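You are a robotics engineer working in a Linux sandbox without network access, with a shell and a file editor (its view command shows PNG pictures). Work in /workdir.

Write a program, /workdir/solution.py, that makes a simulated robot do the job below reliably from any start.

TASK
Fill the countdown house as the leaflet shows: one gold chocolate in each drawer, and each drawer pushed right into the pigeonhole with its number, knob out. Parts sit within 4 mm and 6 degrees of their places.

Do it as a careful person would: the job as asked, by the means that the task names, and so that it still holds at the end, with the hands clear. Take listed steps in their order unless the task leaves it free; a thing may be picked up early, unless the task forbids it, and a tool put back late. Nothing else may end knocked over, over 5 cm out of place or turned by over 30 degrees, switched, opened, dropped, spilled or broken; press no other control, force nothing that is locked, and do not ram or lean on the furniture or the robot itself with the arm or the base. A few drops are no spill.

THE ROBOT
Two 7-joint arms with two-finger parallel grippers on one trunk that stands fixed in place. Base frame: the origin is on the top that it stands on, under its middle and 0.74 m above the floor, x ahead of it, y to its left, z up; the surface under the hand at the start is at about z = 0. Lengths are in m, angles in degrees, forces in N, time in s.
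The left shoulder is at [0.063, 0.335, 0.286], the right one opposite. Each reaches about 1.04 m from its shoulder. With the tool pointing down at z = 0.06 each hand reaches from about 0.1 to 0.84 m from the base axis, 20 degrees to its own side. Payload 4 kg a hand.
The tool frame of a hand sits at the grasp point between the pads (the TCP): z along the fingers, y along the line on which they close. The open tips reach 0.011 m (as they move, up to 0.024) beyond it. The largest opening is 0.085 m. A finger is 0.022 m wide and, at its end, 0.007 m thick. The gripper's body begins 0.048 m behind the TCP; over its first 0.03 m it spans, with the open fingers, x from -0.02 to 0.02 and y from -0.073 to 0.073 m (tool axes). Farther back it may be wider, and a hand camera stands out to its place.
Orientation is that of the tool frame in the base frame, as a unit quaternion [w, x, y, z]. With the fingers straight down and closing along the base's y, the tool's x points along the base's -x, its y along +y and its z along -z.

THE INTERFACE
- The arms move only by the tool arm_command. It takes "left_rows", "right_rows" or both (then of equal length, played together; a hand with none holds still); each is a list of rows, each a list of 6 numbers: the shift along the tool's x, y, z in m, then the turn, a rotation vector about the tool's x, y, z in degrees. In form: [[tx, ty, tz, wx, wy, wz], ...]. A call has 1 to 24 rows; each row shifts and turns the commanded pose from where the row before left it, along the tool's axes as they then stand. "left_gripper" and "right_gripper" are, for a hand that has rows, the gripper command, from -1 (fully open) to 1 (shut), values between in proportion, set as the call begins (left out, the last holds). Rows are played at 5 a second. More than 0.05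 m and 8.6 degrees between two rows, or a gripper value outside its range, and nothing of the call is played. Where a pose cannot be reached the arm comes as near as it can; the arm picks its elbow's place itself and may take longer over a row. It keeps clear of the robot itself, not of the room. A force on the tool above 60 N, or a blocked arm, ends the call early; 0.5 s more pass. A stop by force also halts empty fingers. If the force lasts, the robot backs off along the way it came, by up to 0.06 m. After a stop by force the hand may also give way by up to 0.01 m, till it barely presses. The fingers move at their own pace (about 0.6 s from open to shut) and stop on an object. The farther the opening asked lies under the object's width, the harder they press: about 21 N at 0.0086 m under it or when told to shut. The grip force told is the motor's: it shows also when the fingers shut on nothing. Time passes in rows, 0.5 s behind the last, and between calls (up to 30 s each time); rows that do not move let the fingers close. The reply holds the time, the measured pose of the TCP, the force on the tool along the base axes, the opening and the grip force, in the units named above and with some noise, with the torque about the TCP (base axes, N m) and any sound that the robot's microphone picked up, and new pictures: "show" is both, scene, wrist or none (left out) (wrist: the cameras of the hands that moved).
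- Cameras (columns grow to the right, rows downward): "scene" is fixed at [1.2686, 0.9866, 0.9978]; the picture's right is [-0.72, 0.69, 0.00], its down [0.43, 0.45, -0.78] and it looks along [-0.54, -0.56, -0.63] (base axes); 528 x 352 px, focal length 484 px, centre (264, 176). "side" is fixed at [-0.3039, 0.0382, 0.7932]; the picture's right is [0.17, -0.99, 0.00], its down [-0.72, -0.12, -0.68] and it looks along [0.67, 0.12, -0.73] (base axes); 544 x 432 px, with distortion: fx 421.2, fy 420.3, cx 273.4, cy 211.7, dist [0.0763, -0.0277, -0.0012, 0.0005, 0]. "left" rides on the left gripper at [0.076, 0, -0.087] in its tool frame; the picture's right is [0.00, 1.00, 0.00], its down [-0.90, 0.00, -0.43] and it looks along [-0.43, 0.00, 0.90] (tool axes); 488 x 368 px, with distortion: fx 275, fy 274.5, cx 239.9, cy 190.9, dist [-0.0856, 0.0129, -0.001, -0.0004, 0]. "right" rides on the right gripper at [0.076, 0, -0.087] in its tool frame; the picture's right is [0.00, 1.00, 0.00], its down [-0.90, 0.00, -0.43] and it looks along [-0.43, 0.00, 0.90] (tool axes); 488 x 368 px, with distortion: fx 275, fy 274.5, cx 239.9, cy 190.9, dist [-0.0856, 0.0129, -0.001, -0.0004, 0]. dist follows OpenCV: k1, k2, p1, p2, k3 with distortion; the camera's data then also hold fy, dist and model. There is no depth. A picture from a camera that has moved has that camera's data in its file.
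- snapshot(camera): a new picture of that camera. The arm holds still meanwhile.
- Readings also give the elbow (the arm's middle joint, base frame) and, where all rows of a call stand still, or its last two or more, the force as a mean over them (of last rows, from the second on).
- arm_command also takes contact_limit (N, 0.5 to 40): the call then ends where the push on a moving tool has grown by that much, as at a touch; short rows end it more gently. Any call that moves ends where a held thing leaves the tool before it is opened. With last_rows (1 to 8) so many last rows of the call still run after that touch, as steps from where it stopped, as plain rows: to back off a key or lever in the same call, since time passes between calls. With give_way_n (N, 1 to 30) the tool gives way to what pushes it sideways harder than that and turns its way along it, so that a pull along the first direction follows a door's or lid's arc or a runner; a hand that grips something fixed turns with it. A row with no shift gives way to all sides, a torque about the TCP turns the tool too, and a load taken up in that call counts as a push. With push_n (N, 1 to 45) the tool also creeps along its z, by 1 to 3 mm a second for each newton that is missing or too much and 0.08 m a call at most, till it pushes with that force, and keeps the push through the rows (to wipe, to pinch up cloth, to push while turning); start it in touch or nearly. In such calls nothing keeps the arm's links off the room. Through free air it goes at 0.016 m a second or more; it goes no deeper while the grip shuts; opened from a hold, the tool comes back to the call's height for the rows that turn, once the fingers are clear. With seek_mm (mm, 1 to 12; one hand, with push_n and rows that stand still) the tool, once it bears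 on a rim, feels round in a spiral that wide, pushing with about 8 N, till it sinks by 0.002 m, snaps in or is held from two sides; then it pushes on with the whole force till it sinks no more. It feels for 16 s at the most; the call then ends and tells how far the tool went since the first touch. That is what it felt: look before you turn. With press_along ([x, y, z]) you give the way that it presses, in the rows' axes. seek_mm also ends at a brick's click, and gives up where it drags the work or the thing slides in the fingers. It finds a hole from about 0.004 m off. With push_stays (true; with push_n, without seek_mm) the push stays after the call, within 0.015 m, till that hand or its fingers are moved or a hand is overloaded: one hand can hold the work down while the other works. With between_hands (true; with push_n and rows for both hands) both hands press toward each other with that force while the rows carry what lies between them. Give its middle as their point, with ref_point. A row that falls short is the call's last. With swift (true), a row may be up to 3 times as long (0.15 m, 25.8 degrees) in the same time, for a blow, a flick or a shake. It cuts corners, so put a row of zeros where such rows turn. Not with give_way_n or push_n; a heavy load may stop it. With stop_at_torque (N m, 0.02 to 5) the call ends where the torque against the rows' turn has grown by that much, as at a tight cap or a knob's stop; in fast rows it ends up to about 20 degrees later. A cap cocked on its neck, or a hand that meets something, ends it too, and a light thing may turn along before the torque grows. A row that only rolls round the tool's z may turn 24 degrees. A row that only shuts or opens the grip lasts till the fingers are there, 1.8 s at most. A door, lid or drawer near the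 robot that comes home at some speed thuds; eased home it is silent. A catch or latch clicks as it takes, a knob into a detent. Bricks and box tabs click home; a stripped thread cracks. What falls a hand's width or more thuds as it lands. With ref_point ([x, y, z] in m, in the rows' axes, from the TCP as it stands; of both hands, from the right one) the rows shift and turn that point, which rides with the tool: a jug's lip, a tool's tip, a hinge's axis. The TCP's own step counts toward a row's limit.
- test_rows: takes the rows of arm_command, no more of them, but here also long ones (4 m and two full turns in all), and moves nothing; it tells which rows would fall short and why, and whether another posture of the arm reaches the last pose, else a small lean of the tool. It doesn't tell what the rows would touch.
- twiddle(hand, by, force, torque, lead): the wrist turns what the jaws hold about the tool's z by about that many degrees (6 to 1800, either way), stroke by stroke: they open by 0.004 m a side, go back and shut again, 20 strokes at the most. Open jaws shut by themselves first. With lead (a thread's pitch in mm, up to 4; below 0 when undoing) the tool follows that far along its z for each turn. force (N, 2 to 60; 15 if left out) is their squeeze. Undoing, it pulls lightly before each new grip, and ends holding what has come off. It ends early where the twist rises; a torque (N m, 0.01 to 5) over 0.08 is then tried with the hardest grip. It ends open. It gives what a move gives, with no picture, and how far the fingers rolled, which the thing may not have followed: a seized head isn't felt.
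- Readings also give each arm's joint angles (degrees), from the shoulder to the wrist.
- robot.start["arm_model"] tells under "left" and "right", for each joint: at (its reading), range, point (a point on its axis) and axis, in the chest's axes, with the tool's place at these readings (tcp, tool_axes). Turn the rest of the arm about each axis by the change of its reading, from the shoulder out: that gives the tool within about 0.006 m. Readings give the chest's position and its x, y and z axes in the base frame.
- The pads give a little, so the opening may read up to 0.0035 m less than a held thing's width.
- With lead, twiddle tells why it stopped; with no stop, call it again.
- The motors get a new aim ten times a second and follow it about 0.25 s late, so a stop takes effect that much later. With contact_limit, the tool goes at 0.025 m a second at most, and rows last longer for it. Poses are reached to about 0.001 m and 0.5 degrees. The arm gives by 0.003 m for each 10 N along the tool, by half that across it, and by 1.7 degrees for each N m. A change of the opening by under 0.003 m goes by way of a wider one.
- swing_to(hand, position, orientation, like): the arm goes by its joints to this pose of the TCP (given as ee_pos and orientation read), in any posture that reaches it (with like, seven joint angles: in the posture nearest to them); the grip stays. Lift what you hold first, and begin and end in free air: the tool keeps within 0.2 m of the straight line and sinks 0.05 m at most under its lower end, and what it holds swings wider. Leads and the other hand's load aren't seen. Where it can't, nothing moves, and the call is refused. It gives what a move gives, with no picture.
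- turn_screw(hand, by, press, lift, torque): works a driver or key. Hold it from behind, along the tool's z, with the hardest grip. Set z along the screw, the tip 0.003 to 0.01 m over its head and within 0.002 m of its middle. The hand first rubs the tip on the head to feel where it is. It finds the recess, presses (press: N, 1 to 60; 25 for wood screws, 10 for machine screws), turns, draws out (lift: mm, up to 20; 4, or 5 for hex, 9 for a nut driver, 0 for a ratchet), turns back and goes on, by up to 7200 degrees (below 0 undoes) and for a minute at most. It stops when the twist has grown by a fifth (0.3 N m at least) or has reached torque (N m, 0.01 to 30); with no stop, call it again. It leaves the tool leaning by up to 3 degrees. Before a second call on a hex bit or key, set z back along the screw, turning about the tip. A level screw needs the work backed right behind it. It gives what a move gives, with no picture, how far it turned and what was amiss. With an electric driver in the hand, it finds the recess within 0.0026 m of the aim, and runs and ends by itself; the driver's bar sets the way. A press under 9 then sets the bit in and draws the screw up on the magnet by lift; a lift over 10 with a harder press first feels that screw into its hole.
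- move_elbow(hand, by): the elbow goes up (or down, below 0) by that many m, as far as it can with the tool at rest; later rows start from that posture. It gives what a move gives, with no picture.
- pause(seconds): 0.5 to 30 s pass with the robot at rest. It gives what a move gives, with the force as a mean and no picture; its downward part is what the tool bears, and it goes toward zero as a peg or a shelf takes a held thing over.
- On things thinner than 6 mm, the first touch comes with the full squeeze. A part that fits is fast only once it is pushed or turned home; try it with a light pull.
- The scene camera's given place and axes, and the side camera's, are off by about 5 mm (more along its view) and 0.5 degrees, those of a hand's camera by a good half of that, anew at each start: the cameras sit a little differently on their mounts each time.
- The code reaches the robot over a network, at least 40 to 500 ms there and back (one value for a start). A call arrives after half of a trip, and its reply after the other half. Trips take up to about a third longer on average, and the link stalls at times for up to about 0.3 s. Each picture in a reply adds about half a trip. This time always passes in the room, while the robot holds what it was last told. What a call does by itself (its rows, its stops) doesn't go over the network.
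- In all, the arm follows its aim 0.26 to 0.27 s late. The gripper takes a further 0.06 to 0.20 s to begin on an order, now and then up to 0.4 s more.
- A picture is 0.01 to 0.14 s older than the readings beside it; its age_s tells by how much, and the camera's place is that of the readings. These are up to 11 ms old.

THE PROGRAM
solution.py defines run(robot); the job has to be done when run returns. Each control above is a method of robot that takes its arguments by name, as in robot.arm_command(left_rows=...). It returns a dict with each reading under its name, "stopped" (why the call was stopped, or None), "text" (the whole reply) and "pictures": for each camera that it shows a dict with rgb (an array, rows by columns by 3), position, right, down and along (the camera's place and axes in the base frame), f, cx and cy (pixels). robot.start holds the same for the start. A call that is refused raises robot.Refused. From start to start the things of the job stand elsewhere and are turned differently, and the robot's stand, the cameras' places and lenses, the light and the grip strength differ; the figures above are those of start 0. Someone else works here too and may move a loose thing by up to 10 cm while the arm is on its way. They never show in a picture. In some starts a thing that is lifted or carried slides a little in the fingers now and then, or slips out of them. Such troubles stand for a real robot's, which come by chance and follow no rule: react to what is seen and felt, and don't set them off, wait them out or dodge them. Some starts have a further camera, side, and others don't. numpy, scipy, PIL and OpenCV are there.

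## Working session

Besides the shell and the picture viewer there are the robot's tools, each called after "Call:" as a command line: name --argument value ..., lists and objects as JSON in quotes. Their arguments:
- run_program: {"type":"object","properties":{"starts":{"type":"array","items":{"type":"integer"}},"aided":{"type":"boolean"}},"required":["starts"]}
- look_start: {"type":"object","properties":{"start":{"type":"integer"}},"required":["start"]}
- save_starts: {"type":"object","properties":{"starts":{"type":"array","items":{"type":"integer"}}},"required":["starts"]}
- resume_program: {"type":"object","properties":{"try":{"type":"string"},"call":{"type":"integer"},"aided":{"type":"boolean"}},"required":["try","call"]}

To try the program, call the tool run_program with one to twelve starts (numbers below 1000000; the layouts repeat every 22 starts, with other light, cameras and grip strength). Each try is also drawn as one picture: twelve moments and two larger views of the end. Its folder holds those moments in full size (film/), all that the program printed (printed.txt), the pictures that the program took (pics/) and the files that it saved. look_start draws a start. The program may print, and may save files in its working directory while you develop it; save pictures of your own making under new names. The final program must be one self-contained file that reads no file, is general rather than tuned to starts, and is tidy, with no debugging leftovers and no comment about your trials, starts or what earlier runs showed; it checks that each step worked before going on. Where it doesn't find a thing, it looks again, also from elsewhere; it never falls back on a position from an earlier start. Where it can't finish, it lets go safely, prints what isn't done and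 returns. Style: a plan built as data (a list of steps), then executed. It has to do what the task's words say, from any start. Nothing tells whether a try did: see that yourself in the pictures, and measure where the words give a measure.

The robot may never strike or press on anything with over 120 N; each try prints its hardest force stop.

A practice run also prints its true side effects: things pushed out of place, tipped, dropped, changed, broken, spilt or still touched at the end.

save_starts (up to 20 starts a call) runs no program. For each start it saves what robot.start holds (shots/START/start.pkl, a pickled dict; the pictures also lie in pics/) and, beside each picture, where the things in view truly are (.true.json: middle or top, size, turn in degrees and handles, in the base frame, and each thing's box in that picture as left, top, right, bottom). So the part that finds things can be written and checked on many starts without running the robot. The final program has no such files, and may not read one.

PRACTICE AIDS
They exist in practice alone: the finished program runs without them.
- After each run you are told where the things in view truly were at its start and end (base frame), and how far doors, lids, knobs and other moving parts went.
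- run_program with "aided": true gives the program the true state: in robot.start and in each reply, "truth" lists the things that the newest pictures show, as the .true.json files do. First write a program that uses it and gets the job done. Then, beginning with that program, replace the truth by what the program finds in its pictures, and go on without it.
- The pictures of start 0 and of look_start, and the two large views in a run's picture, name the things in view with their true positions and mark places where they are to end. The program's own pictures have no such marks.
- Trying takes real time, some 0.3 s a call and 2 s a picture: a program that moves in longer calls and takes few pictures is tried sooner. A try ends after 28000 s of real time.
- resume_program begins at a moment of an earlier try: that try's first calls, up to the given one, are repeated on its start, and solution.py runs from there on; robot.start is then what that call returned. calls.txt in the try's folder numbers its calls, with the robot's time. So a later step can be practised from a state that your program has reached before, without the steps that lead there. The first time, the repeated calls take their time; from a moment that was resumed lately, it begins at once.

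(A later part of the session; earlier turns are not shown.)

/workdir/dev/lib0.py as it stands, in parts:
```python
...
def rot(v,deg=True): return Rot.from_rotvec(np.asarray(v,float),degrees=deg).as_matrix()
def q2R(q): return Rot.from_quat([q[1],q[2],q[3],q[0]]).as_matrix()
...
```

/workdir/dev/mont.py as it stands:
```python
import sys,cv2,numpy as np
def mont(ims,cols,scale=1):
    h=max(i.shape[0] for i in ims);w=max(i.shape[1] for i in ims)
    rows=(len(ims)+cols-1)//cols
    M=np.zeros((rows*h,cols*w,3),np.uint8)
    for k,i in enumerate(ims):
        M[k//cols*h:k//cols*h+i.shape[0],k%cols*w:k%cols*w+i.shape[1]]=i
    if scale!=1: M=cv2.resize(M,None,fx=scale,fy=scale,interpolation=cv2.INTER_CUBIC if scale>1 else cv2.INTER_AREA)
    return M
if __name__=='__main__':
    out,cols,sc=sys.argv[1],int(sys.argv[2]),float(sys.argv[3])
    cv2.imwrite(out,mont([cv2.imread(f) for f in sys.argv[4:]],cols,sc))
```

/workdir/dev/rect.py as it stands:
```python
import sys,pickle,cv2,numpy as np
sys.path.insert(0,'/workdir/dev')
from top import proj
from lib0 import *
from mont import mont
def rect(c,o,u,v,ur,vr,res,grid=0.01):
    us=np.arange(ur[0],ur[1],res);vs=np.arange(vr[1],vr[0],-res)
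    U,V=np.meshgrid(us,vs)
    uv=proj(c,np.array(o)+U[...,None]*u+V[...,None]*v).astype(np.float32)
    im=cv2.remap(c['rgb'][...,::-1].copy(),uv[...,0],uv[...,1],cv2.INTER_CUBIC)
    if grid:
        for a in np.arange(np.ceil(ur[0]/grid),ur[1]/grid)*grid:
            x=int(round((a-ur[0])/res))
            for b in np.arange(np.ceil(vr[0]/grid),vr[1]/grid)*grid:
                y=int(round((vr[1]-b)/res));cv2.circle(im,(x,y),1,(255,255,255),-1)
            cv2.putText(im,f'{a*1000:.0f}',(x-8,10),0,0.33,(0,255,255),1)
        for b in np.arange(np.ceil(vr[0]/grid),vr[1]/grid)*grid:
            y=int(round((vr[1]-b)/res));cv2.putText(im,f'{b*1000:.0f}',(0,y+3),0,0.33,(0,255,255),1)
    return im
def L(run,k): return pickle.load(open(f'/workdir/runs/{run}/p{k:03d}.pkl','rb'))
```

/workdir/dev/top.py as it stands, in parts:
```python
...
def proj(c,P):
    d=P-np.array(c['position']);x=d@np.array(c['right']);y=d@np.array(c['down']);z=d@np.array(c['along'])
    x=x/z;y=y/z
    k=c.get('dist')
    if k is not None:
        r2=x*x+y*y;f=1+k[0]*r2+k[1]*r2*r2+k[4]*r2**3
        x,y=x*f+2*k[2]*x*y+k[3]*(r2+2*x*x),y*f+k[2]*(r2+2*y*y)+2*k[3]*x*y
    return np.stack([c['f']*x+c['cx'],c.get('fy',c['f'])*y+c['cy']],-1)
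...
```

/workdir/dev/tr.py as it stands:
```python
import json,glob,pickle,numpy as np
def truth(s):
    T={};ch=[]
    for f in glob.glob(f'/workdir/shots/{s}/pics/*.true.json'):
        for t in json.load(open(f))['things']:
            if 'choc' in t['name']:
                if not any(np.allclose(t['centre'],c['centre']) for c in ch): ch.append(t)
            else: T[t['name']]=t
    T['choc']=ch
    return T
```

Call:
run_program --starts '[13]'

```text
start 13: the program ran to its end; ended at 83 s after 54 calls; force stops 0; side effects: none; picture: runs/005_start13/film.png
truly, at the start (base frame, m): countdown house middle [0.244, 0.042, 0.109], turned 69.0 degrees; red little drawer middle [0.414, -0.332, 0.021], turned 88.0 degrees; gold chocolate middle [0.391, 0.278, 0.015], turned 95.0 degrees; orange little drawer middle [0.545, -0.241, 0.021], turned 95.0 degrees; gold chocolate middle [0.386, 0.332, 0.015], turned 135.0 degrees; yellow little drawer middle [0.424, -0.12, 0.021], turned 70.0 degrees; gold chocolate middle [0.381, 0.386, 0.015], turned 175.0 degrees; green little drawer middle [0.545, -0.412, 0.021], turned 75.0 degrees; gold chocolate middle [0.376, 0.439, 0.015], turned -145.0 degrees; teal little drawer middle [0.539, -0.022, 0.021], turned 67.0 degrees; gold chocolate middle [0.335, 0.273, 0.015], turned -105.0 degrees; blue little drawer middle [0.431, -0.244, 0.021], turned 63.0 degrees; gold chocolate middle [0.33, 0.327, 0.015], turned -65.0 degrees; purple little drawer middle [0.529, -0.321, 0.021], turned 92.0 degrees; gold chocolate middle [0.325, 0.38, 0.015], turned -25.0 degrees; pink little drawer middle [0.435, -0.436, 0.021], turned 96.0 degrees
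truly, at the end (base frame, m): countdown house middle [0.244, 0.042, 0.109], turned 69.0 degrees; red little drawer middle [0.414, -0.332, 0.021], turned 88.0 degrees; gold chocolate middle [0.391, 0.278, 0.015], turned 95.0 degrees; orange little drawer middle [0.545, -0.241, 0.021], turned 95.0 degrees; gold chocolate middle [0.386, 0.332, 0.015], turned 135.0 degrees; yellow little drawer middle [0.424, -0.12, 0.021], turned 70.0 degrees; gold chocolate middle [0.381, 0.386, 0.015], turned 175.0 degrees; green little drawer middle [0.545, -0.412, 0.021], turned 75.0 degrees; gold chocolate middle [0.376, 0.439, 0.015], turned -145.0 degrees; teal little drawer middle [0.539, -0.022, 0.021], turned 67.0 degrees; gold chocolate middle [0.335, 0.273, 0.015], turned -105.0 degrees; blue little drawer middle [0.431, -0.244, 0.021], turned 63.0 degrees; gold chocolate middle [0.33, 0.327, 0.015], turned -65.0 degrees; purple little drawer middle [0.529, -0.321, 0.021], turned 92.0 degrees; gold chocolate middle [0.325, 0.38, 0.015], turned -25.0 degrees; pink little drawer middle [0.435, -0.436, 0.021], turned 96.0 degrees
0.4, -0.6] open 0.0851 0.1 None
grip 0.4 0.0257 0.0 [-0.4, -0.2, -0.2] 18.7
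grip -1 0.0854 0.0 [0.0, -0.6, 0.9] 20.9
left t 24.1 err [ 0.3  0.6 -0.1] [ 0.11 -0.   -0.11] q [-44.3  95.2 -77.9 100.4  -8.7  34.3 109.4] F [-0.3, 0.2, 0.4] open 0.0854 0.1 None
left t 27.4 err [ 0.2 -0.7 -0.2] [-0.16  0.08 -0.08] q [-39.5  81.5 -60.2 100.6 -42.8  43.4  48.1] F [-0.3, 1.3, -0.1] open 0.0854 0.0 None
left t 31.0 err [ 0.4  0.5 -0.1] [-0.06 -0.29  0.06] q [-44.4  95.4 -77.9 100.6  -9.   34.  110.2] F [0.6, -0.2, 0.7] open 0.0854 0.1 None
right t 32.6 err [ 0.1 -0.1  0.9] [ 0.17 -0.09 -0.35] q [ 12.2  31.8 -23.8  75.1 -10.7  61.8  62.3] F [-0.6, 0.1, -0.2] open 0.0854 0.1 None
grip -1 0.0854 0.1 [0.2, 0.1, -1.4] 34.2
grip -0.4 0.0594 0.0 [0.5, 0.5, -0.7] 36.5
grip 0.42 0.0241 0.1 [0.2, 0.1, -0.1] 38.7
grip 0.7 0.0126 0.1 [0.3, -1.0, 0.3] 40.8
left t 44.4 err [-0.1  0.3  0. ] [ 0.32 -0.16 -0.  ] q [-44.8 108.7 -93.8 100.6  27.7  36.5 168.1] F [-0.4, -0.5, 0.1] open 0.0126 0.0 None
right t 47.4 err [-1.3 -0.3  1.1] [ 0.08 -0.2  -0.21] q [-22.8  11.5 -18.5  82.5 -22.   88.4  95.1] F [0.4, -0.4, -0.5] open 0.0854 0.0 None
left t 51.9 err [0.8 0.8 0. ] [-0.33 -0.06 -0.23] q [-39.5  35.4 -57.6  94.6  -0.5  58.2  79.6] F [-0.2, 0.8, 0.1] open 0.0126 0.1 None
(0, 0, 0) [ 0.1 -0.  -0.1] [0. 0. 0.] 54.7
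(1, 0, 0) [0.3 0.4 0.9] [0. 0. 0.] 55.7
(1, 0, 0) [ 0.1  0.5 -0.2] [0. 0. 0.] 56.8
(-1, 0, 0) [ 1.   0.4 -0.2] [0. 0. 0.] 57.9
(0, 0, 1) [0.2 0.4 0.1] [0. 0. 0.] 58.9
(0, 0, -1) [ 0.3 -0.5 -0.4] [0. 0. 0.] 60.0
(0, 0.5, 0) [0.7 0.1 0.1] [0. 0. 0.] 61.0
(0, 0.5, 0) [ 0.2 -0.  -0.4] [0. 0. 0.] 62.0
(0, -1, 0) [-0.4 -0.5  0.5] [0. 0. 0.] 63.0
(20, 0, 0) [ 0.5  0.8 -0.2] [-0.   -0.16  0.  ] 64.0
(0, 0, 0) [ 0.4  0.8 -0.2] [0. 0. 0.] 65.0
(-20, 0, 0) [0.7 0.5 0.3] [-0.02  0.02  0.08] 66.0
(0, 0, 0) [0.8 0.3 0.1] [0. 0. 0.] 67.1
(0, 30, 0) [-0.1 -0.1  0.4] [ 0.16 -0.16  0.04] 68.3
(0, 0, 0) [-0.1 -0.3  0.4] [0. 0. 0.] 69.3
(0, -30, 0) [-0.5 -0.4  1.1] [-0.12 -0.08  0.14] 70.3
(0, 0, 0) [-0.7 -0.   1. ] [0. 0. 0.] 71.3
(0, 0, 30) [-0.5  0.2  0.3] [-0.1  -0.06  0.06] 72.4
(0, 0, 0) [-0.3  0.2 -0.2] [0. 0. 0.] 73.4
(0, 0, -30) [0.2 0.1 0.1] [ 0.16 -0.16  0.04] 74.4
(0, 0, 0) [ 0.1 -0.   0.7] [ 0.08 -0.08  0.02] 75.4
right t 79.9 err [-0.4 -0.1  0.1] [ 0.02 -0.04  0.11] q [-14.5  25.7  11.7  83.1   5.7  94.1  25.4] F [0.7, -0.3, -0.7] open 0.0854 0.0 None
right t 82.6 err [-0.3  0.8  0. ] [-0.06  0.18  0.25] q [-0.3 21.5 -0.4 89.6  0.2 94.1  0.1] F [0.6, 1.1, -1.0] open 0.0854 0.1 None
```

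View /workdir/dev/c.png

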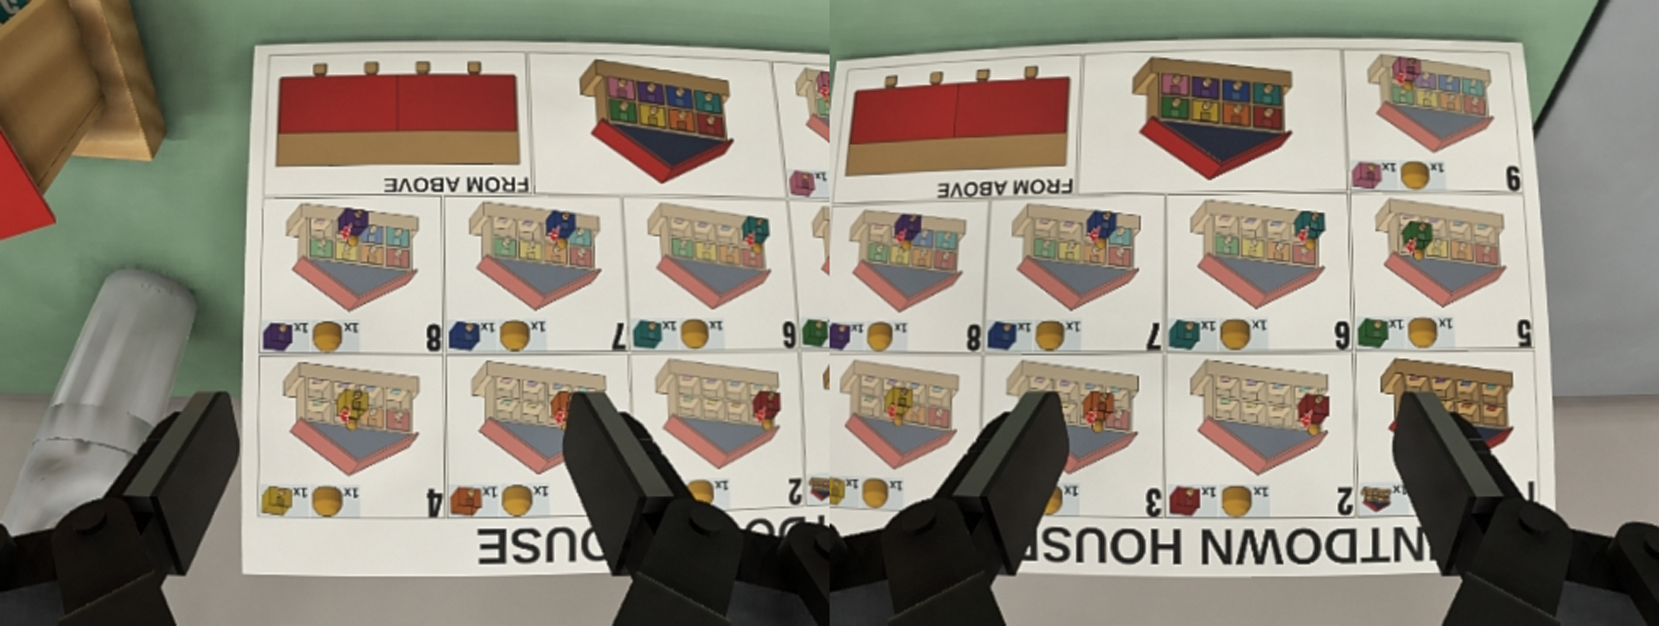

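```bash
cd /workdir; python3 - <<'E'
import sys;sys.path.insert(0,'dev')
from rect import *
def hand(k,ax,res,rng,zr,off=0):
    c=L('005_start13',k);p=np.array(c['last']['left_ee_pos']);R=q2R(c['last']['left_orientation'])
    c['rgb']=(255*(c['rgb']/255.)**0.6).astype(np.uint8)
    return rect(c,p+[0,0,off],R[:,ax],R[:,2],rng,zr,res)
cv2.imwrite('dev/a.png',mont([hand(0,1,0.00045,(-0.11,0.11),(-0.3,0.04)),hand(1,0,0.00045,(-0.11,0.13),(-0.3,0.04)),hand(3,0,0.00045,(-0.11,0.13),(-0.3,0.04))],3))
cv2.imwrite('dev/b.png',mont([hand(k,1,0.0003,(-0.08,0.08),(-0.08,0.035),0.011) for k in (4,5,6,7)]+[hand(8,0,0.0003,(-0.06,0.1),(-0.08,0.035),0.01)],3))
E
```

```text
(no output)
```

View /workdir/dev/a.png

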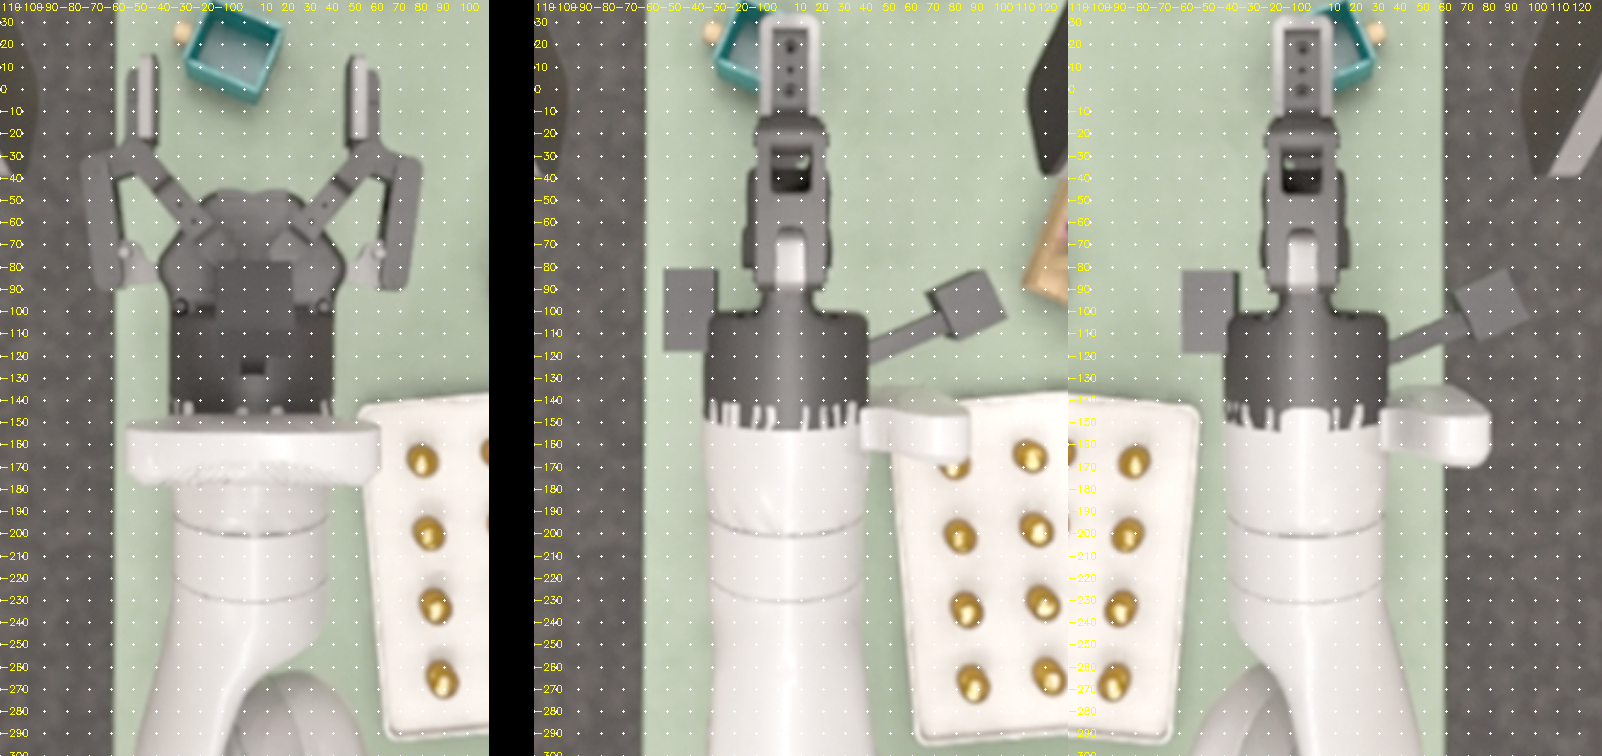

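View /workdir/dev/b.png

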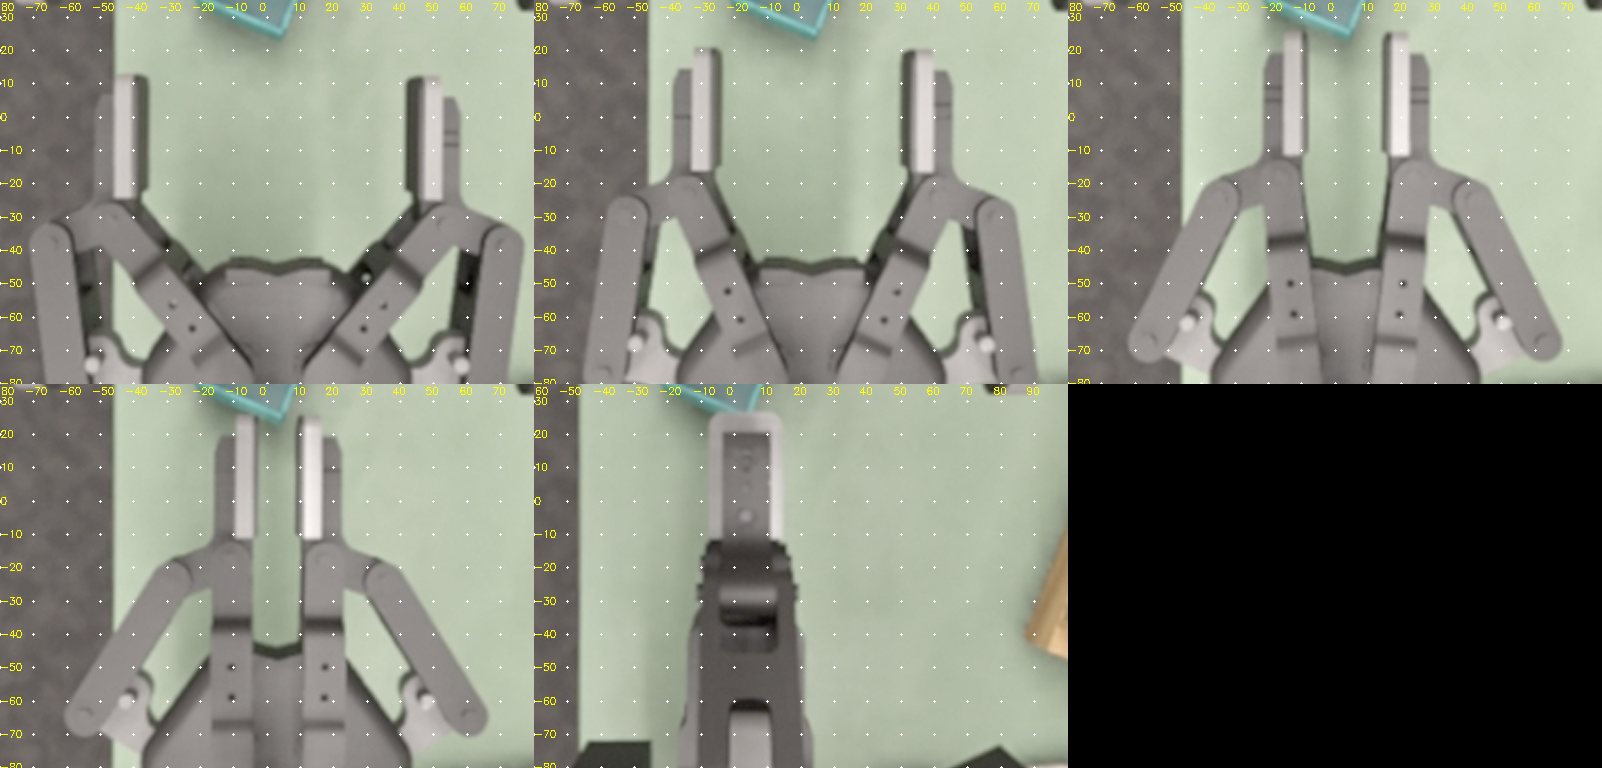

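```bash
cd /workdir; python3 - <<'E'
import sys;sys.path.insert(0,'dev')
from rect import *
def crop(run,k,x,y,w,h,s): return cv2.resize(L(run,k)['rgb'][y:y+h,x:x+w,::-1],None,fx=s,fy=s,interpolation=cv2.INTER_CUBIC)
cv2.imwrite('dev/a.png',mont([crop('003_start1',7,230,80,200,140,4),crop('003_start1',10,20,140,200,140,4),crop('003_start1',14,130,120,200,160,3.5),crop('004_start1',18,140,70,200,180,3.1)],2))
E
```

```text
(no output)
```

View /workdir/dev/a.png

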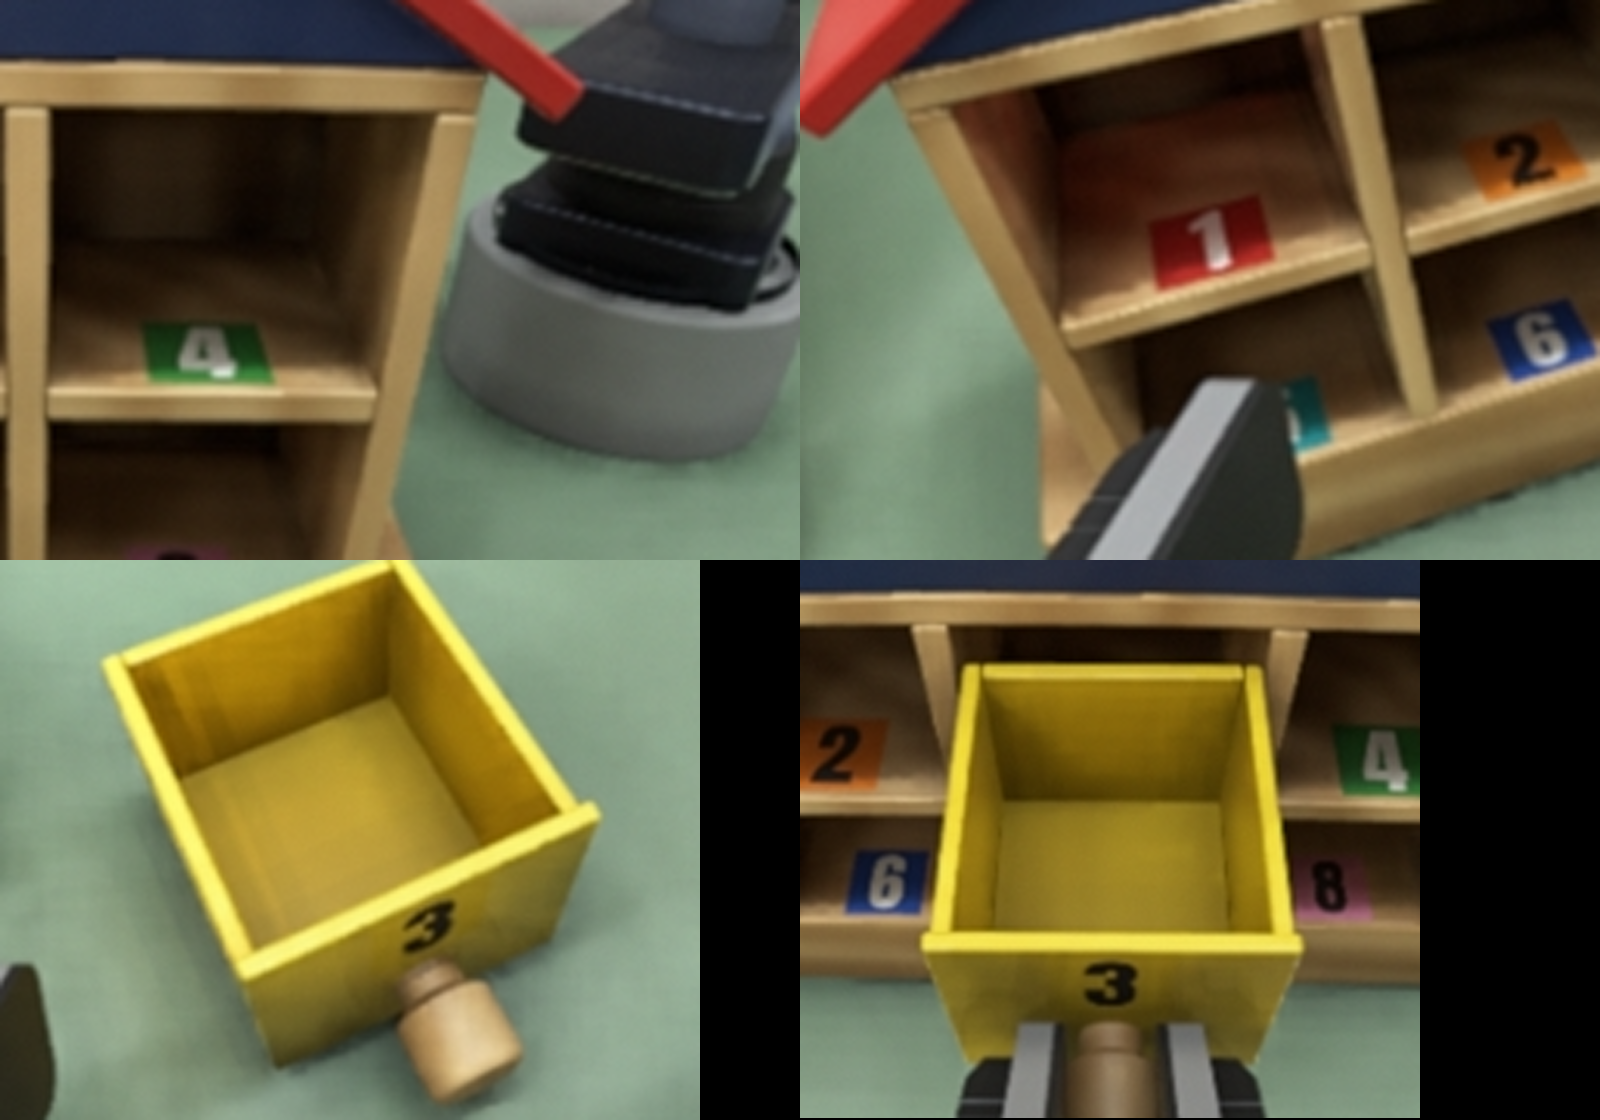

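```bash
cd /workdir; python3 - <<'E'
import sys;sys.path.insert(0,'dev')
from rect import *
np.set_printoptions(suppress=True,linewidth=150)
def m(c,st,h):
    p=np.array(st[h+'_ee_pos']);R=q2R(st[h+'_orientation']);C=np.array([c['right'],c['down'],c['along']]).T
    return np.r_[(R.T@(c['position']-p)*1000).round(1),Rot.from_matrix(R.T@C@np.array([[0,1,0],[-1,0,0],[0,0,1]])).as_rotvec(degrees=True).round(2)]
for s in range(8):
    st=pickle.load(open(f'shots/{s}/start.pkl','rb'));print(s,*[m(st['pictures'][h],st,h) for h in('left','right')])
for k in (0,3,4,7,8,9,10,11,12,13,18,19,20):
    c=L('003_start1',k);print(k,m(c,c['last'],'left'),c['age_s'])
for k in (11,12,15,16,17,18,19,20):
    c=L('004_start1',k);print(k,m(c,c['last'],'left'),c['age_s'])
print(c['reply'].keys(),c['last'].keys(),c['reply']['taken'])
E
cat runs/003_start1/calls.txt | cut -c1-100 | head -12
```

```text
0 [ 76.4    1.   -85.6    0.01 -25.56   0.06] [ 75.    -0.9  -87.    -0.02 -25.54   0.07]
1 [ 76.8    0.3  -86.3    0.03 -25.58   0.04] [ 75.5    0.2  -86.9    0.02 -25.52   0.03]
2 [ 75.6   -0.2  -86.    -0.05 -25.5   -0.  ] [ 77.2   -0.6  -86.9   -0.13 -25.43  -0.07]
3 [ 76.5   -0.2  -86.3    0.04 -25.34   0.06] [ 75.7    0.6  -86.9    0.07 -25.4    0.04]
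4 [ 75.4    0.   -86.3    0.05 -25.47  -0.01] [ 77.    -1.1  -86.6    0.08 -25.41  -0.06]
5 [ 76.6    0.5  -86.1    0.03 -25.55   0.01] [ 74.8   -0.3  -86.9   -0.02 -25.54   0.05]
6 [ 76.9   -0.4  -86.1   -0.07 -25.5    0.09] [ 76.8    1.2  -86.7   -0.09 -25.55   0.08]
7 [ 76.8   -0.3  -86.    -0.09 -25.46   0.07] [ 76.     1.2  -86.7   -0.05 -25.41   0.05]
0 [ 75.6    0.7  -86.4    0.11 -25.55   0.07] 0.113
3 [ 76.1    0.5  -86.4    0.04 -25.58  -0.03] 0.103
4 [ 75.5    0.6  -86.5    0.04 -25.53  -0.  ] 0.122
7 [ 75.5    0.3  -86.5   -0.04 -25.55   0.15] 0.099
8 [ 75.6    0.8  -86.2    0.12 -25.62   0.02] 0.116
9 [ 75.6    0.7  -87.     0.02 -25.44   0.08] 0.12
10 [ 76.5   -0.   -86.1   -0.07 -25.58   0.04] 0.094
11 [ 76.3    0.5  -86.4    0.12 -25.64   0.12] 0.106
12 [ 76.5    0.6  -86.     0.12 -25.44  -0.  ] 0.11
13 [ 75.8    0.6  -86.3   -0.01 -25.52   0.06] 0.12
18 [ 76.     0.2  -86.2   -0.02 -25.65   0.06] 0.121
19 [ 75.6    0.3  -86.2    0.   -25.56   0.08] 0.113
20 [ 75.6    0.2  -86.2   -0.   -25.56   0.08] 0.098
11 [ 75.6    0.9  -85.7   -0.01 -25.65   0.03] 0.115
12 [ 75.6    0.5  -86.2    0.02 -25.44   0.09] 0.116
15 [ 75.5    0.5  -86.2    0.04 -25.44   0.1 ] 0.113
16 [ 75.7    0.5  -86.3    0.07 -25.5    0.02] 0.108
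17 [ 76.1    0.9  -86.     0.04 -25.56   0.11] 0.096
18 [ 76.2   -0.   -86.9   -0.11 -25.58   0.19] 0.116
19 [ 76.     0.4  -86.2    0.08 -25.51   0.12] 0.098
20 [ 76.1    0.   -86.3   -0.   -25.53  -0.  ] 0.095
dict_keys(['stopped', 'text', 'taken', 'truth']) dict_keys(['stopped', 'text', 'time_s', 'left_ee_pos', 'left_orientation', 'left_force', 'left_moment', 'left_opening', 'left_grip_force', 'left_joint angles', 'left_elbow', 'right_ee_pos', 'right_orientation', 'right_force', 'right_moment', 'right_opening', 'right_grip_force', 'right_joint angles', 'right_elbow', "left joints allow a turn about the tool's z of", 'chest position', 'chest axes', 'hardest press of base, trunk or arm so far', 'stops so far', 'stopped in row 3 (left hand)', 'truth']) 
1 1.6 s arm_command
2 4.4 s swing_to
3 4.5 s snapshot
4 4.6 s snapshot
5 4.7 s snapshot
6 5.9 s arm_command
7 6.0 s snapshot
8 7.0 s arm_command
9 7.1 s snapshot
10 7.2 s snapshot
11 7.3 s snapshot
12 8.5 s arm_command
```

```bash
cd /workdir; python3 - <<'E'
import sys;sys.path.insert(0,'dev')
from rect import *
from tr import truth
import collections,itertools
np.set_printoptions(suppress=True,linewidth=150,precision=0)
S=collections.defaultdict(list);allp=collections.defaultdict(list)
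for s in list(range(26))+[44,45]:
    T=truth(s);st=pickle.load(open(f'shots/{s}/start.pkl','rb'))
    for cam,c in st['pictures'].items():
        hsv=cv2.cvtColor(c['rgb'].astype(np.float32)/255,cv2.COLOR_RGB2HSV)
        def px(P,er=3):
            if ((P-c['position'])@c['along']).min()<0.1: return None
            d=P-c['position']
            if (d@c['along']/np.linalg.norm(d,axis=1)).min()<0.7: return None
            uv=proj(c,P);H,W=hsv.shape[:2]
            if uv.min()<0 or uv[:,0].max()>W or uv[:,1].max()>(H if cam in('scene','side') else 225): return None
            m=np.zeros((H,W),np.uint8);cv2.fillConvexPoly(m,cv2.convexHull(uv.round().astype(np.int32)),1);m=cv2.erode(m,np.ones((er,er)))
            return hsv[m>0] if m.sum()>5 else None
        for k,t in T.items():
            if 'drawer' in k:
                P=np.array(list(itertools.product((-.024,.024),(-.018,.036),(-.02,.018))))@rot([0,0,t['yaw']]).T+t['centre']
                v=px(P,5);k=k.split()[0]
            elif k=='choc':
                if not t: continue
                v=px(np.array(list(itertools.product((-.007,.007),(-.007,.007),(-.007,.007))))+t[0]['centre'],1)
            else:
                v=px(np.array(list(itertools.product((-.1,.1),(-.05,-.05),(-.1,-.085))))@rot([0,0,t['yaw']]).T+t['centre'],1);k='wood'
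                w=px(np.array(list(itertools.product((-.1,.1),(-.13,-.1),(-.109,-.109))))@rot([0,0,t['yaw']]).T+t['centre'],1)
                if w is not None: S['table'].append(np.median(w,0)*[1,100,100])
            if v is not None:
                v=v.copy();v[:,0]=(v[:,0]+(60 if k in('red','pink') else 0))%360-(60 if k in('red','pink') else 0)
                m=np.median(v,0)*[1,100,100]
                if m[1]>20: S[k].append(m);allp[k].append(v*[1,100,100])
for k,v in S.items():
    print(k,len(v),'medians 2/50/98',*np.percentile(v,[2,50,98],axis=0).T,' px 5/95',*(np.percentile(np.concatenate(allp[k]),[5,95],axis=0).T if k in allp else []))
E
```

```text
table 76 medians 2/50/98 [  3.  92. 136.] [14. 19. 76.] [56. 72. 92.]  px 5/95
wood 68 medians 2/50/98 [ 3. 34. 83.] [23. 53. 78.] [41. 57. 92.]  px 5/95 [ 3. 82.] [22. 78.] [38. 92.]
red 78 medians 2/50/98 [0. 4. 6.] [41. 79. 90.] [33. 42. 62.]  px 5/95 [ 0. 13.] [38. 99.] [25. 74.]
orange 71 medians 2/50/98 [19. 23. 26.] [61. 84. 92.] [39. 55. 68.]  px 5/95 [17. 29.] [ 55. 100.] [35. 84.]
yellow 104 medians 2/50/98 [39. 44. 51.] [56. 79. 90.] [43. 60. 87.]  px 5/95 [38. 52.] [ 50. 100.] [36. 95.]
green 58 medians 2/50/98 [106. 116. 125.] [31. 57. 68.] [23. 33. 44.]  px 5/95 [100. 124.] [28. 84.] [15. 62.]
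teal 104 medians 2/50/98 [168. 176. 183.] [34. 67. 80.] [22. 33. 48.]  px 5/95 [159. 183.] [ 27. 100.] [15. 63.]
blue 91 medians 2/50/98 [219. 223. 229.] [31. 66. 77.] [26. 36. 49.]  px 5/95 [213. 230.] [26. 94.] [19. 64.]
purple 65 medians 2/50/98 [264. 274. 288.] [35. 53. 66.] [22. 30. 42.]  px 5/95 [262. 296.] [26. 83.] [17. 59.]
pink 60 medians 2/50/98 [-20. -13.  -6.] [36. 44. 50.] [42. 58. 70.]  px 5/95 [-20.   4.] [26. 62.] [33. 87.]
choc 67 medians 2/50/98 [33. 38. 43.] [25. 63. 79.] [47. 65. 92.]  px 5/95 [32. 56.] [11. 88.] [ 44. 100.]
```

```bash
cd /workdir; mkdir -p src; cat > src/p1_geometry.py <<'E'
"""Fill the countdown house: a chocolate into each drawer, each drawer into its pigeonhole.

Lengths are in metres and angles in degrees. Poses are 4 x 4 matrices in the base frame.
The house and the drawers have x to the right, y away from their front and z up.
"""
import itertools

import cv2
import numpy as np
from scipy.optimize import least_squares
from scipy.spatial.transform import Rotation

MM = 0.001
UP = np.array([0.0, 0.0, 1.0])
HANDS = ("left", "right")


# ---------------------------------------------------------------- geometry

def turn(x=0.0, y=0.0, z=0.0):
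    """The pose that turns by a rotation vector."""
    pose = np.eye(4)
    pose[:3, :3] = cv2.Rodrigues(np.radians([x, y, z], dtype=float))[0]
    return pose


def shift(x=0.0, y=0.0, z=0.0):
    pose = np.eye(4)
    pose[:3, 3] = x, y, z
    return pose


def nudge(six):
    """The pose of a shift in millimetres and a turn in degrees."""
    return shift(*np.asarray(six[:3]) * MM) @ turn(*six[3:])


def on_table(x, y, yaw):
    return shift(x, y) @ turn(z=yaw)


def inverse(pose):
    out = np.eye(4)
    out[:3, :3] = pose[:3, :3].T
    out[:3, 3] = -pose[:3, :3].T @ pose[:3, 3]
    return out


def apply(pose, points):
    return np.asarray(points) @ pose[:3, :3].T + pose[:3, 3]


def yaw_of(pose):
    return np.degrees(np.arctan2(pose[1, 0], pose[0, 0]))


def turn_between(a, b):
    """The rotation vector from pose a to pose b, in a's axes."""
    return Rotation.from_matrix(a[:3, :3].T @ b[:3, :3]).as_rotvec(degrees=True)


def apart(a, b):
    """Distance and angle between two poses."""
    return np.linalg.norm(a[:3, 3] - b[:3, 3]), np.linalg.norm(turn_between(a, b))


def blend(a, b, part):
    out = a @ turn(*turn_between(a, b) * part)
    out[:3, 3] = a[:3, 3] + (b[:3, 3] - a[:3, 3]) * part
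    return out


def wrap(angle):
    return (angle + 180.0) % 360.0 - 180.0


def unit(vectors):
    return vectors / (np.linalg.norm(vectors, axis=-1, keepdims=True) + 1e-12)


class Box:
    """A block given by its ranges in millimetres, in the axes of `frame`."""

    def __init__(self, x, y, z, frame=np.eye(4)):
        ranges = np.array([x, y, z], float) * MM
        self.pose = frame @ shift(*ranges.mean(axis=1))
        self.half = np.abs(ranges[:, 1] - ranges[:, 0]) / 2

    def corners(self):
        return apply(self.pose, self.half * list(itertools.product((-1, 1), repeat=3)))

    def distance(self, points):
        over = np.abs(apply(inverse(self.pose), points)) - self.half
        return np.linalg.norm(np.maximum(over, 0), axis=-1) + np.minimum(over.max(axis=-1), 0)

    def hides(self, points, eye):
        back = inverse(self.pose)
        start, way = apply(back, eye), apply(back, points) - apply(back, eye)
        way[np.abs(way) < 1e-9] = 1e-9
        half = self.half - 0.1 * MM
        one, two = (-half - start) / way, (half - start) / way
        enter, leave = np.minimum(one, two).max(axis=-1), np.maximum(one, two).min(axis=-1)
        return (enter < leave) & (enter < 1) & (leave > 0)


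class Shape:
    """A thing's solid blocks, and points along the edges that show in pictures."""

    def __init__(self, blocks, edges, spacing):
        self.blocks = blocks
        points, ways = [], []
        for a, b in np.array(edges, float) * MM:
            count = max(2, int(np.linalg.norm(b - a) / spacing))
            points += [a + (b - a) * (k + 1) / (count + 1) for k in range(count)]
            ways += [unit(b - a)] * count
        self.points, self.ways = np.array(points), np.array(ways)

    def hides(self, pose, points, eye):
        back = inverse(pose)
        points, eye = apply(back, points), apply(back, eye)
        return np.any([block.hides(points, eye) for block in self.blocks], axis=0)


def chain(*corners):
    return list(zip(corners, corners[1:]))


def mirrored(edges):
    return list(edges) + [tuple((-x, y, z) for x, y, z in edge) for edge in edges]

E
cat > dev/core0.py <<'E'
exec(open('/workdir/src/p1_geometry.py').read())
import pickle
class View:
    def __init__(s,pic,mount=np.zeros(6)):
        s.given=np.eye(4);s.given[:3,:3]=Rotation.from_matrix(np.array([pic['right'],pic['down'],pic['along']]).T).as_matrix();s.given[:3,3]=pic['position']
        s.pose=s.given@nudge(mount);s.rgb=pic['rgb'];s.f=np.array([pic['f'],pic.get('fy',pic['f'])]);s.c=np.array([pic['cx'],pic['cy']]);s.dist=np.array(pic.get('dist',np.zeros(5)))
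        s.im=cv2.GaussianBlur(s.rgb.astype(np.float32),(0,0),0.6)
    def project(s,P,pose=None):
        q=apply(inverse(s.pose if pose is None else pose),P);x,y=q[...,0]/q[...,2],q[...,1]/q[...,2]
        k1,k2,p1,p2,k3=s.dist;r=x*x+y*y;g=1+r*(k1+r*(k2+r*k3))
        return np.stack([x*g+2*p1*x*y+p2*(r+2*x*x),y*g+p1*(r+2*y*y)+2*p2*x*y],-1)*s.f+s.c
    def match(s,P,W,reach):
        uv=s.project(P);t=unit(s.project(P+W*1e-3)-uv);n=t[:,::-1]*[1,-1]
        o=np.arange(-reach-1,reach+1.01,0.25);prof=0
        for a in(-1.5,0,1.5):
            g=(uv[:,None]+n[:,None]*o[None,:,None]+t[:,None]*a).astype(np.float32)
            prof=prof+cv2.remap(s.im,g[...,0],g[...,1],cv2.INTER_CUBIC,borderMode=cv2.BORDER_REPLICATE)/3
        g=np.linalg.norm(prof[:,4:]-prof[:,:-4],axis=-1);o=o[2:-2]
        pk=(g[:,1:-1]>=g[:,:-2])&(g[:,1:-1]>g[:,2:])
        sc=pk*g[:,1:-1]*np.exp(-0.5*(o[1:-1]/reach*1.5)**2);k=sc.argmax(1)+1;i=np.arange(len(k))
        a,b,c=g[i,k-1],g[i,k],g[i,k+1];d=o[k]+0.25*0.5*(a-c)/np.minimum(a-2*b+c,-1e-6)
        ok=(sc.max(1)>0)&(b>6)&(np.abs(d)<=reach)&(uv>3).all(1)&(uv[:,0]<484)&(uv[:,1]<225)
        return ok,uv+n*d[:,None],n,b
def L(run,k): return pickle.load(open(f'/workdir/runs/{run}/p{k:03d}.pkl','rb'))
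E
cat > dev/dims.py <<'E'
exec(open('/workdir/dev/core0.py').read())
from mont import mont
np.set_printoptions(suppress=True,linewidth=170,precision=2)
HD=dict(yf=-50,pitch=59,wall=5,z0=30,z1=77,z2=82,z3=129,z4=134,ys=-50,yp=-53,xp=134,yr=-53.5,zt=216,zb=210,sl=0.615,yg=-50,ly0=-47,ly1=-27,lw=10,yb=20,yback=10)
DD=dict(wf=25,hf=42,tf=3,wb=24,hb=39,ln=57,t=3,tb=3,zf=3,kr=7,kz=15,k0=6,k1=18)
def house(d):
    g=type('o',(),d);E=[];B=[]
    for i in range(5):
        x=(i-2)*g.pitch;B.append(Box((x-g.wall/2,x+g.wall/2),(g.yf,10),(g.z0,g.z3)))
        for sx in(-1,1):
            for a,b in((g.z0+3,g.z1-1),(g.z2+3,g.z3-1)): E.append(((x+sx*g.wall/2,g.yf,a),(x+sx*g.wall/2,g.yf,b)))
    for i in range(4):
        x=(i-1.5)*g.pitch
        for y,z in((g.ys,g.z1),(g.ys,g.z2),(g.yf,g.z3),(g.yg,g.z4)): E.append(((x-25,y,z),(x+25,y,z)))
        for z in(g.z0,g.z2): E+=chain((x-g.lw,g.ly0,z),(x+g.lw,g.ly0,z),(x+g.lw,g.ly1,z),(x-g.lw,g.ly1,z),(x-g.lw,g.ly0,z))
    B+=[Box((-120,120),(g.ys,10),(g.z1,g.z2)),Box((-120,120),(g.yf,10),(g.z3,g.z4)),Box((-g.xp,g.xp),(g.yp,53),(0,g.z0))]
    E+=mirrored([((0,g.yp,0),(g.xp,g.yp,0)),((0,g.yp,g.z0),(g.xp,g.yp,g.z0)),((g.xp,g.yp,0),(g.xp,g.yp,g.z0)),((g.xp,g.yp,g.z0),(g.xp,-20,g.z0)),
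       ((2,g.yr,g.zt-2*g.sl),(130,g.yr,g.zt-130*g.sl)),((2,g.yr,g.zb-2*g.sl),(130,g.yr,g.zb-130*g.sl)),((2,g.yb,g.zt-2*g.sl),(130,g.yb,g.zt-130*g.sl))])
    for sx in(-1,1): B.append(Box((0,sx*156),(g.yr,g.yb),(-5,0),shift(z=g.zt*MM)@turn(y=sx*np.degrees(np.arctan(g.sl)))))
    B.append(Box((-40,40),(g.yf,10),(134,185)))
    return B,E
def drawer(d):
    g=type('o',(),d)
    B=[Box((-g.wf,g.wf),(0,g.tf),(0,g.hf)),Box((-g.wb,g.wb),(g.ln-g.tb,g.ln),(0,g.hb)),Box((-g.wb,g.wb),(0,g.ln),(0,g.zf)),Box((-g.kr+1,g.kr-1),(-g.k1,0),(g.kz-g.kr+1,g.kz+g.kr-1))]+[Box((s*g.wb,s*(g.wb-g.t)),(0,g.ln),(0,g.hb)) for s in(-1,1)]
    wi=g.wb-g.t;li=g.ln-g.tb
    E=[((-g.wf,0,g.hf),(g.wf,0,g.hf)),((-wi,g.tf,g.hf),(wi,g.tf,g.hf)),((-g.wf,0,0),(g.wf,0,0)),((-g.wb,g.ln,g.hb),(g.wb,g.ln,g.hb)),((-wi,li,g.hb),(wi,li,g.hb)),((-wi,li,g.zf),(wi,li,g.zf))]
    E+=mirrored([((g.wf,0,0),(g.wf,0,g.hf)),((g.wb,g.tf+2,g.hb),(g.wb,g.ln,g.hb)),((wi,g.tf+2,g.hb),(wi,li,g.hb)),((g.wb,g.ln,0),(g.wb,g.ln,g.hb)),((g.wb,g.tf,0),(g.wb,g.ln,0)),((wi,g.tf,g.zf),(wi,li,g.zf))])
    return B,E
def pts(E):
    E=np.array(E,float)*MM;t=np.linspace(0.1,0.9,9)[None,:,None]
    return (E[:,:1]*(1-t)+E[:,1:]*t).reshape(-1,3),np.repeat(unit(E[:,1]-E[:,0]),9,0)
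hv=[L('003_start1',k) for k in(0,3,4,7,8,9,10)]
dv=[(L('003_start1',k),0) for k in(11,12,13,14,15)]+[(L('003_start1',k),1) for k in(11,12,13,14)]
nh,nd=len(HD),len(DD)
x0=np.r_[np.zeros(8),[0,0,0,0],[0,0,0],[0,0,0],list(HD.values()),list(DD.values())]
def unpack(x):
    H=on_table(.224,-.126,128)@nudge([x[8],x[9],x[11],0,0,x[10]])
    D=[on_table(*p)@shift(y=-.0195)@nudge([a[0],a[1],x[11],0,0,a[2]]) for p,a in(((.454,-.072,137),x[12:15]),((.483,-.17,134),x[15:18]))]
    return H,D,house(dict(zip(HD,x[18:18+nh]))),drawer(dict(zip(DD,x[18+nh:])))
def items(x):
    H,D,hm,dm=unpack(x)
    return [(H,hm)]*len(hv)+[(D[k],dm) for _,k in dv]
pics=hv+[p for p,_ in dv];x=x0.copy()
for reach in(4,3,2,2,1.5,1.5,1.5):
    V=[View(p,x[:6]) for p in pics];M=[]
    for v in V: v.c=v.c+x[6:8]
    for v,(T,(B,E)) in zip(V,items(x)):
        P,W=pts(E);eye=apply(inverse(T),v.pose[:3,3]);vis=~np.any([b.hides(P,eye) for b in B],0)
        ok,m,n,b=v.match(apply(T,P),W@T[:3,:3].T,reach);ok&=vis;M.append((ok,m[ok],n[ok],np.minimum(b[ok],25)/25))
    xc=x[6:8].copy()
    def res(y):
        out=[];C={}
        for v,(T,(B,E)),(ok,m,n,w) in zip(V,items(y),M):
            if id(E) not in C: C[id(E)]=pts(E)[0]
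            out.append(((v.project(apply(T,C[id(E)][ok]),v.given@nudge(y[:6]))+y[6:8]-xc-m)*n).sum(1)*w)
        pr=(y-x0)*0.05;pr[8:10]*=40;pr[12:14]*=20;pr[15:17]*=20;pr[6:8]*=100
        return np.concatenate(out+[pr])
    r=least_squares(res,x,loss='cauchy',f_scale=0.4,max_nfev=8,diff_step=None);x=r.x
    print(reach,np.sqrt(np.mean(r.fun**2)),len(r.fun))
print('mount',x[:6],'c',x[6:8],'house',x[8:12],'dr',x[12:18]);print({k:round(float(v),2) for k,v in zip(list(HD)+list(DD),x[18:])})
ims=[]
for k in(1,4,6,9,10,8):
    v=V[k];T,(B,E)=items(x)[k];P,W=pts(E);im=cv2.resize(v.rgb[...,::-1],None,fx=2.2,fy=2.2,interpolation=cv2.INTER_CUBIC)
    for u in v.project(apply(T,P))[M[k][0]]: cv2.circle(im,tuple(((u+.5)*2.2-.5).round().astype(int)),1,(255,0,255),-1)
    ims.append(im[:540,130:930] if k<7 else im[150:690,130:930])
cv2.imwrite('/workdir/dev/a.png',mont(ims,2))
E
cd dev; time python3 dims.py
```

```text
4 1.3096345710614854 5067
3 0.6238111003249851 5034
2 0.45134610378912976 4979
2 0.4387582417324232 4991
1.5 0.3962054840947838 4897
1.5 0.38527988967749965 4865
1.5 0.38487687429667927 4893
mount [ 0.11  0.39  2.49  0.12  0.23 -0.23] c [-0.3  -0.04] house [ 1.67 -0.   -0.42 -2.35] dr [1.55 0.15 0.17 0.88 0.92 0.27]
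{'yf': -50.22, 'pitch': 58.05, 'wall': 5.93, 'z0': 37.0, 'z1': 82.28, 'z2': 86.77, 'z3': 131.05, 'z4': 136.83, 'ys': -51.71, 'yp': -51.64, 'xp': 132.94, 'yr': -53.13, 'zt': 218.0, 'zb': 212.24, 'sl': 0.63, 'yg': -49.71, 'ly0': -48.49, 'ly1': -30.25, 'lw': 9.88, 'yb': 18.58, 'yback': 10.0, 'wf': 24.77, 'hf': 41.29, 'tf': 2.77, 'wb': 25.03, 'hb': 37.39, 'ln': 57.1, 't': 2.78, 'tb': 2.81, 'zf': 4.13, 'kr': 7.0, 'kz': 15.0, 'k0': 6.0, 'k1': 18.0}
real	0m5.597s
user	0m8.803s
sys	0m0.233s
```

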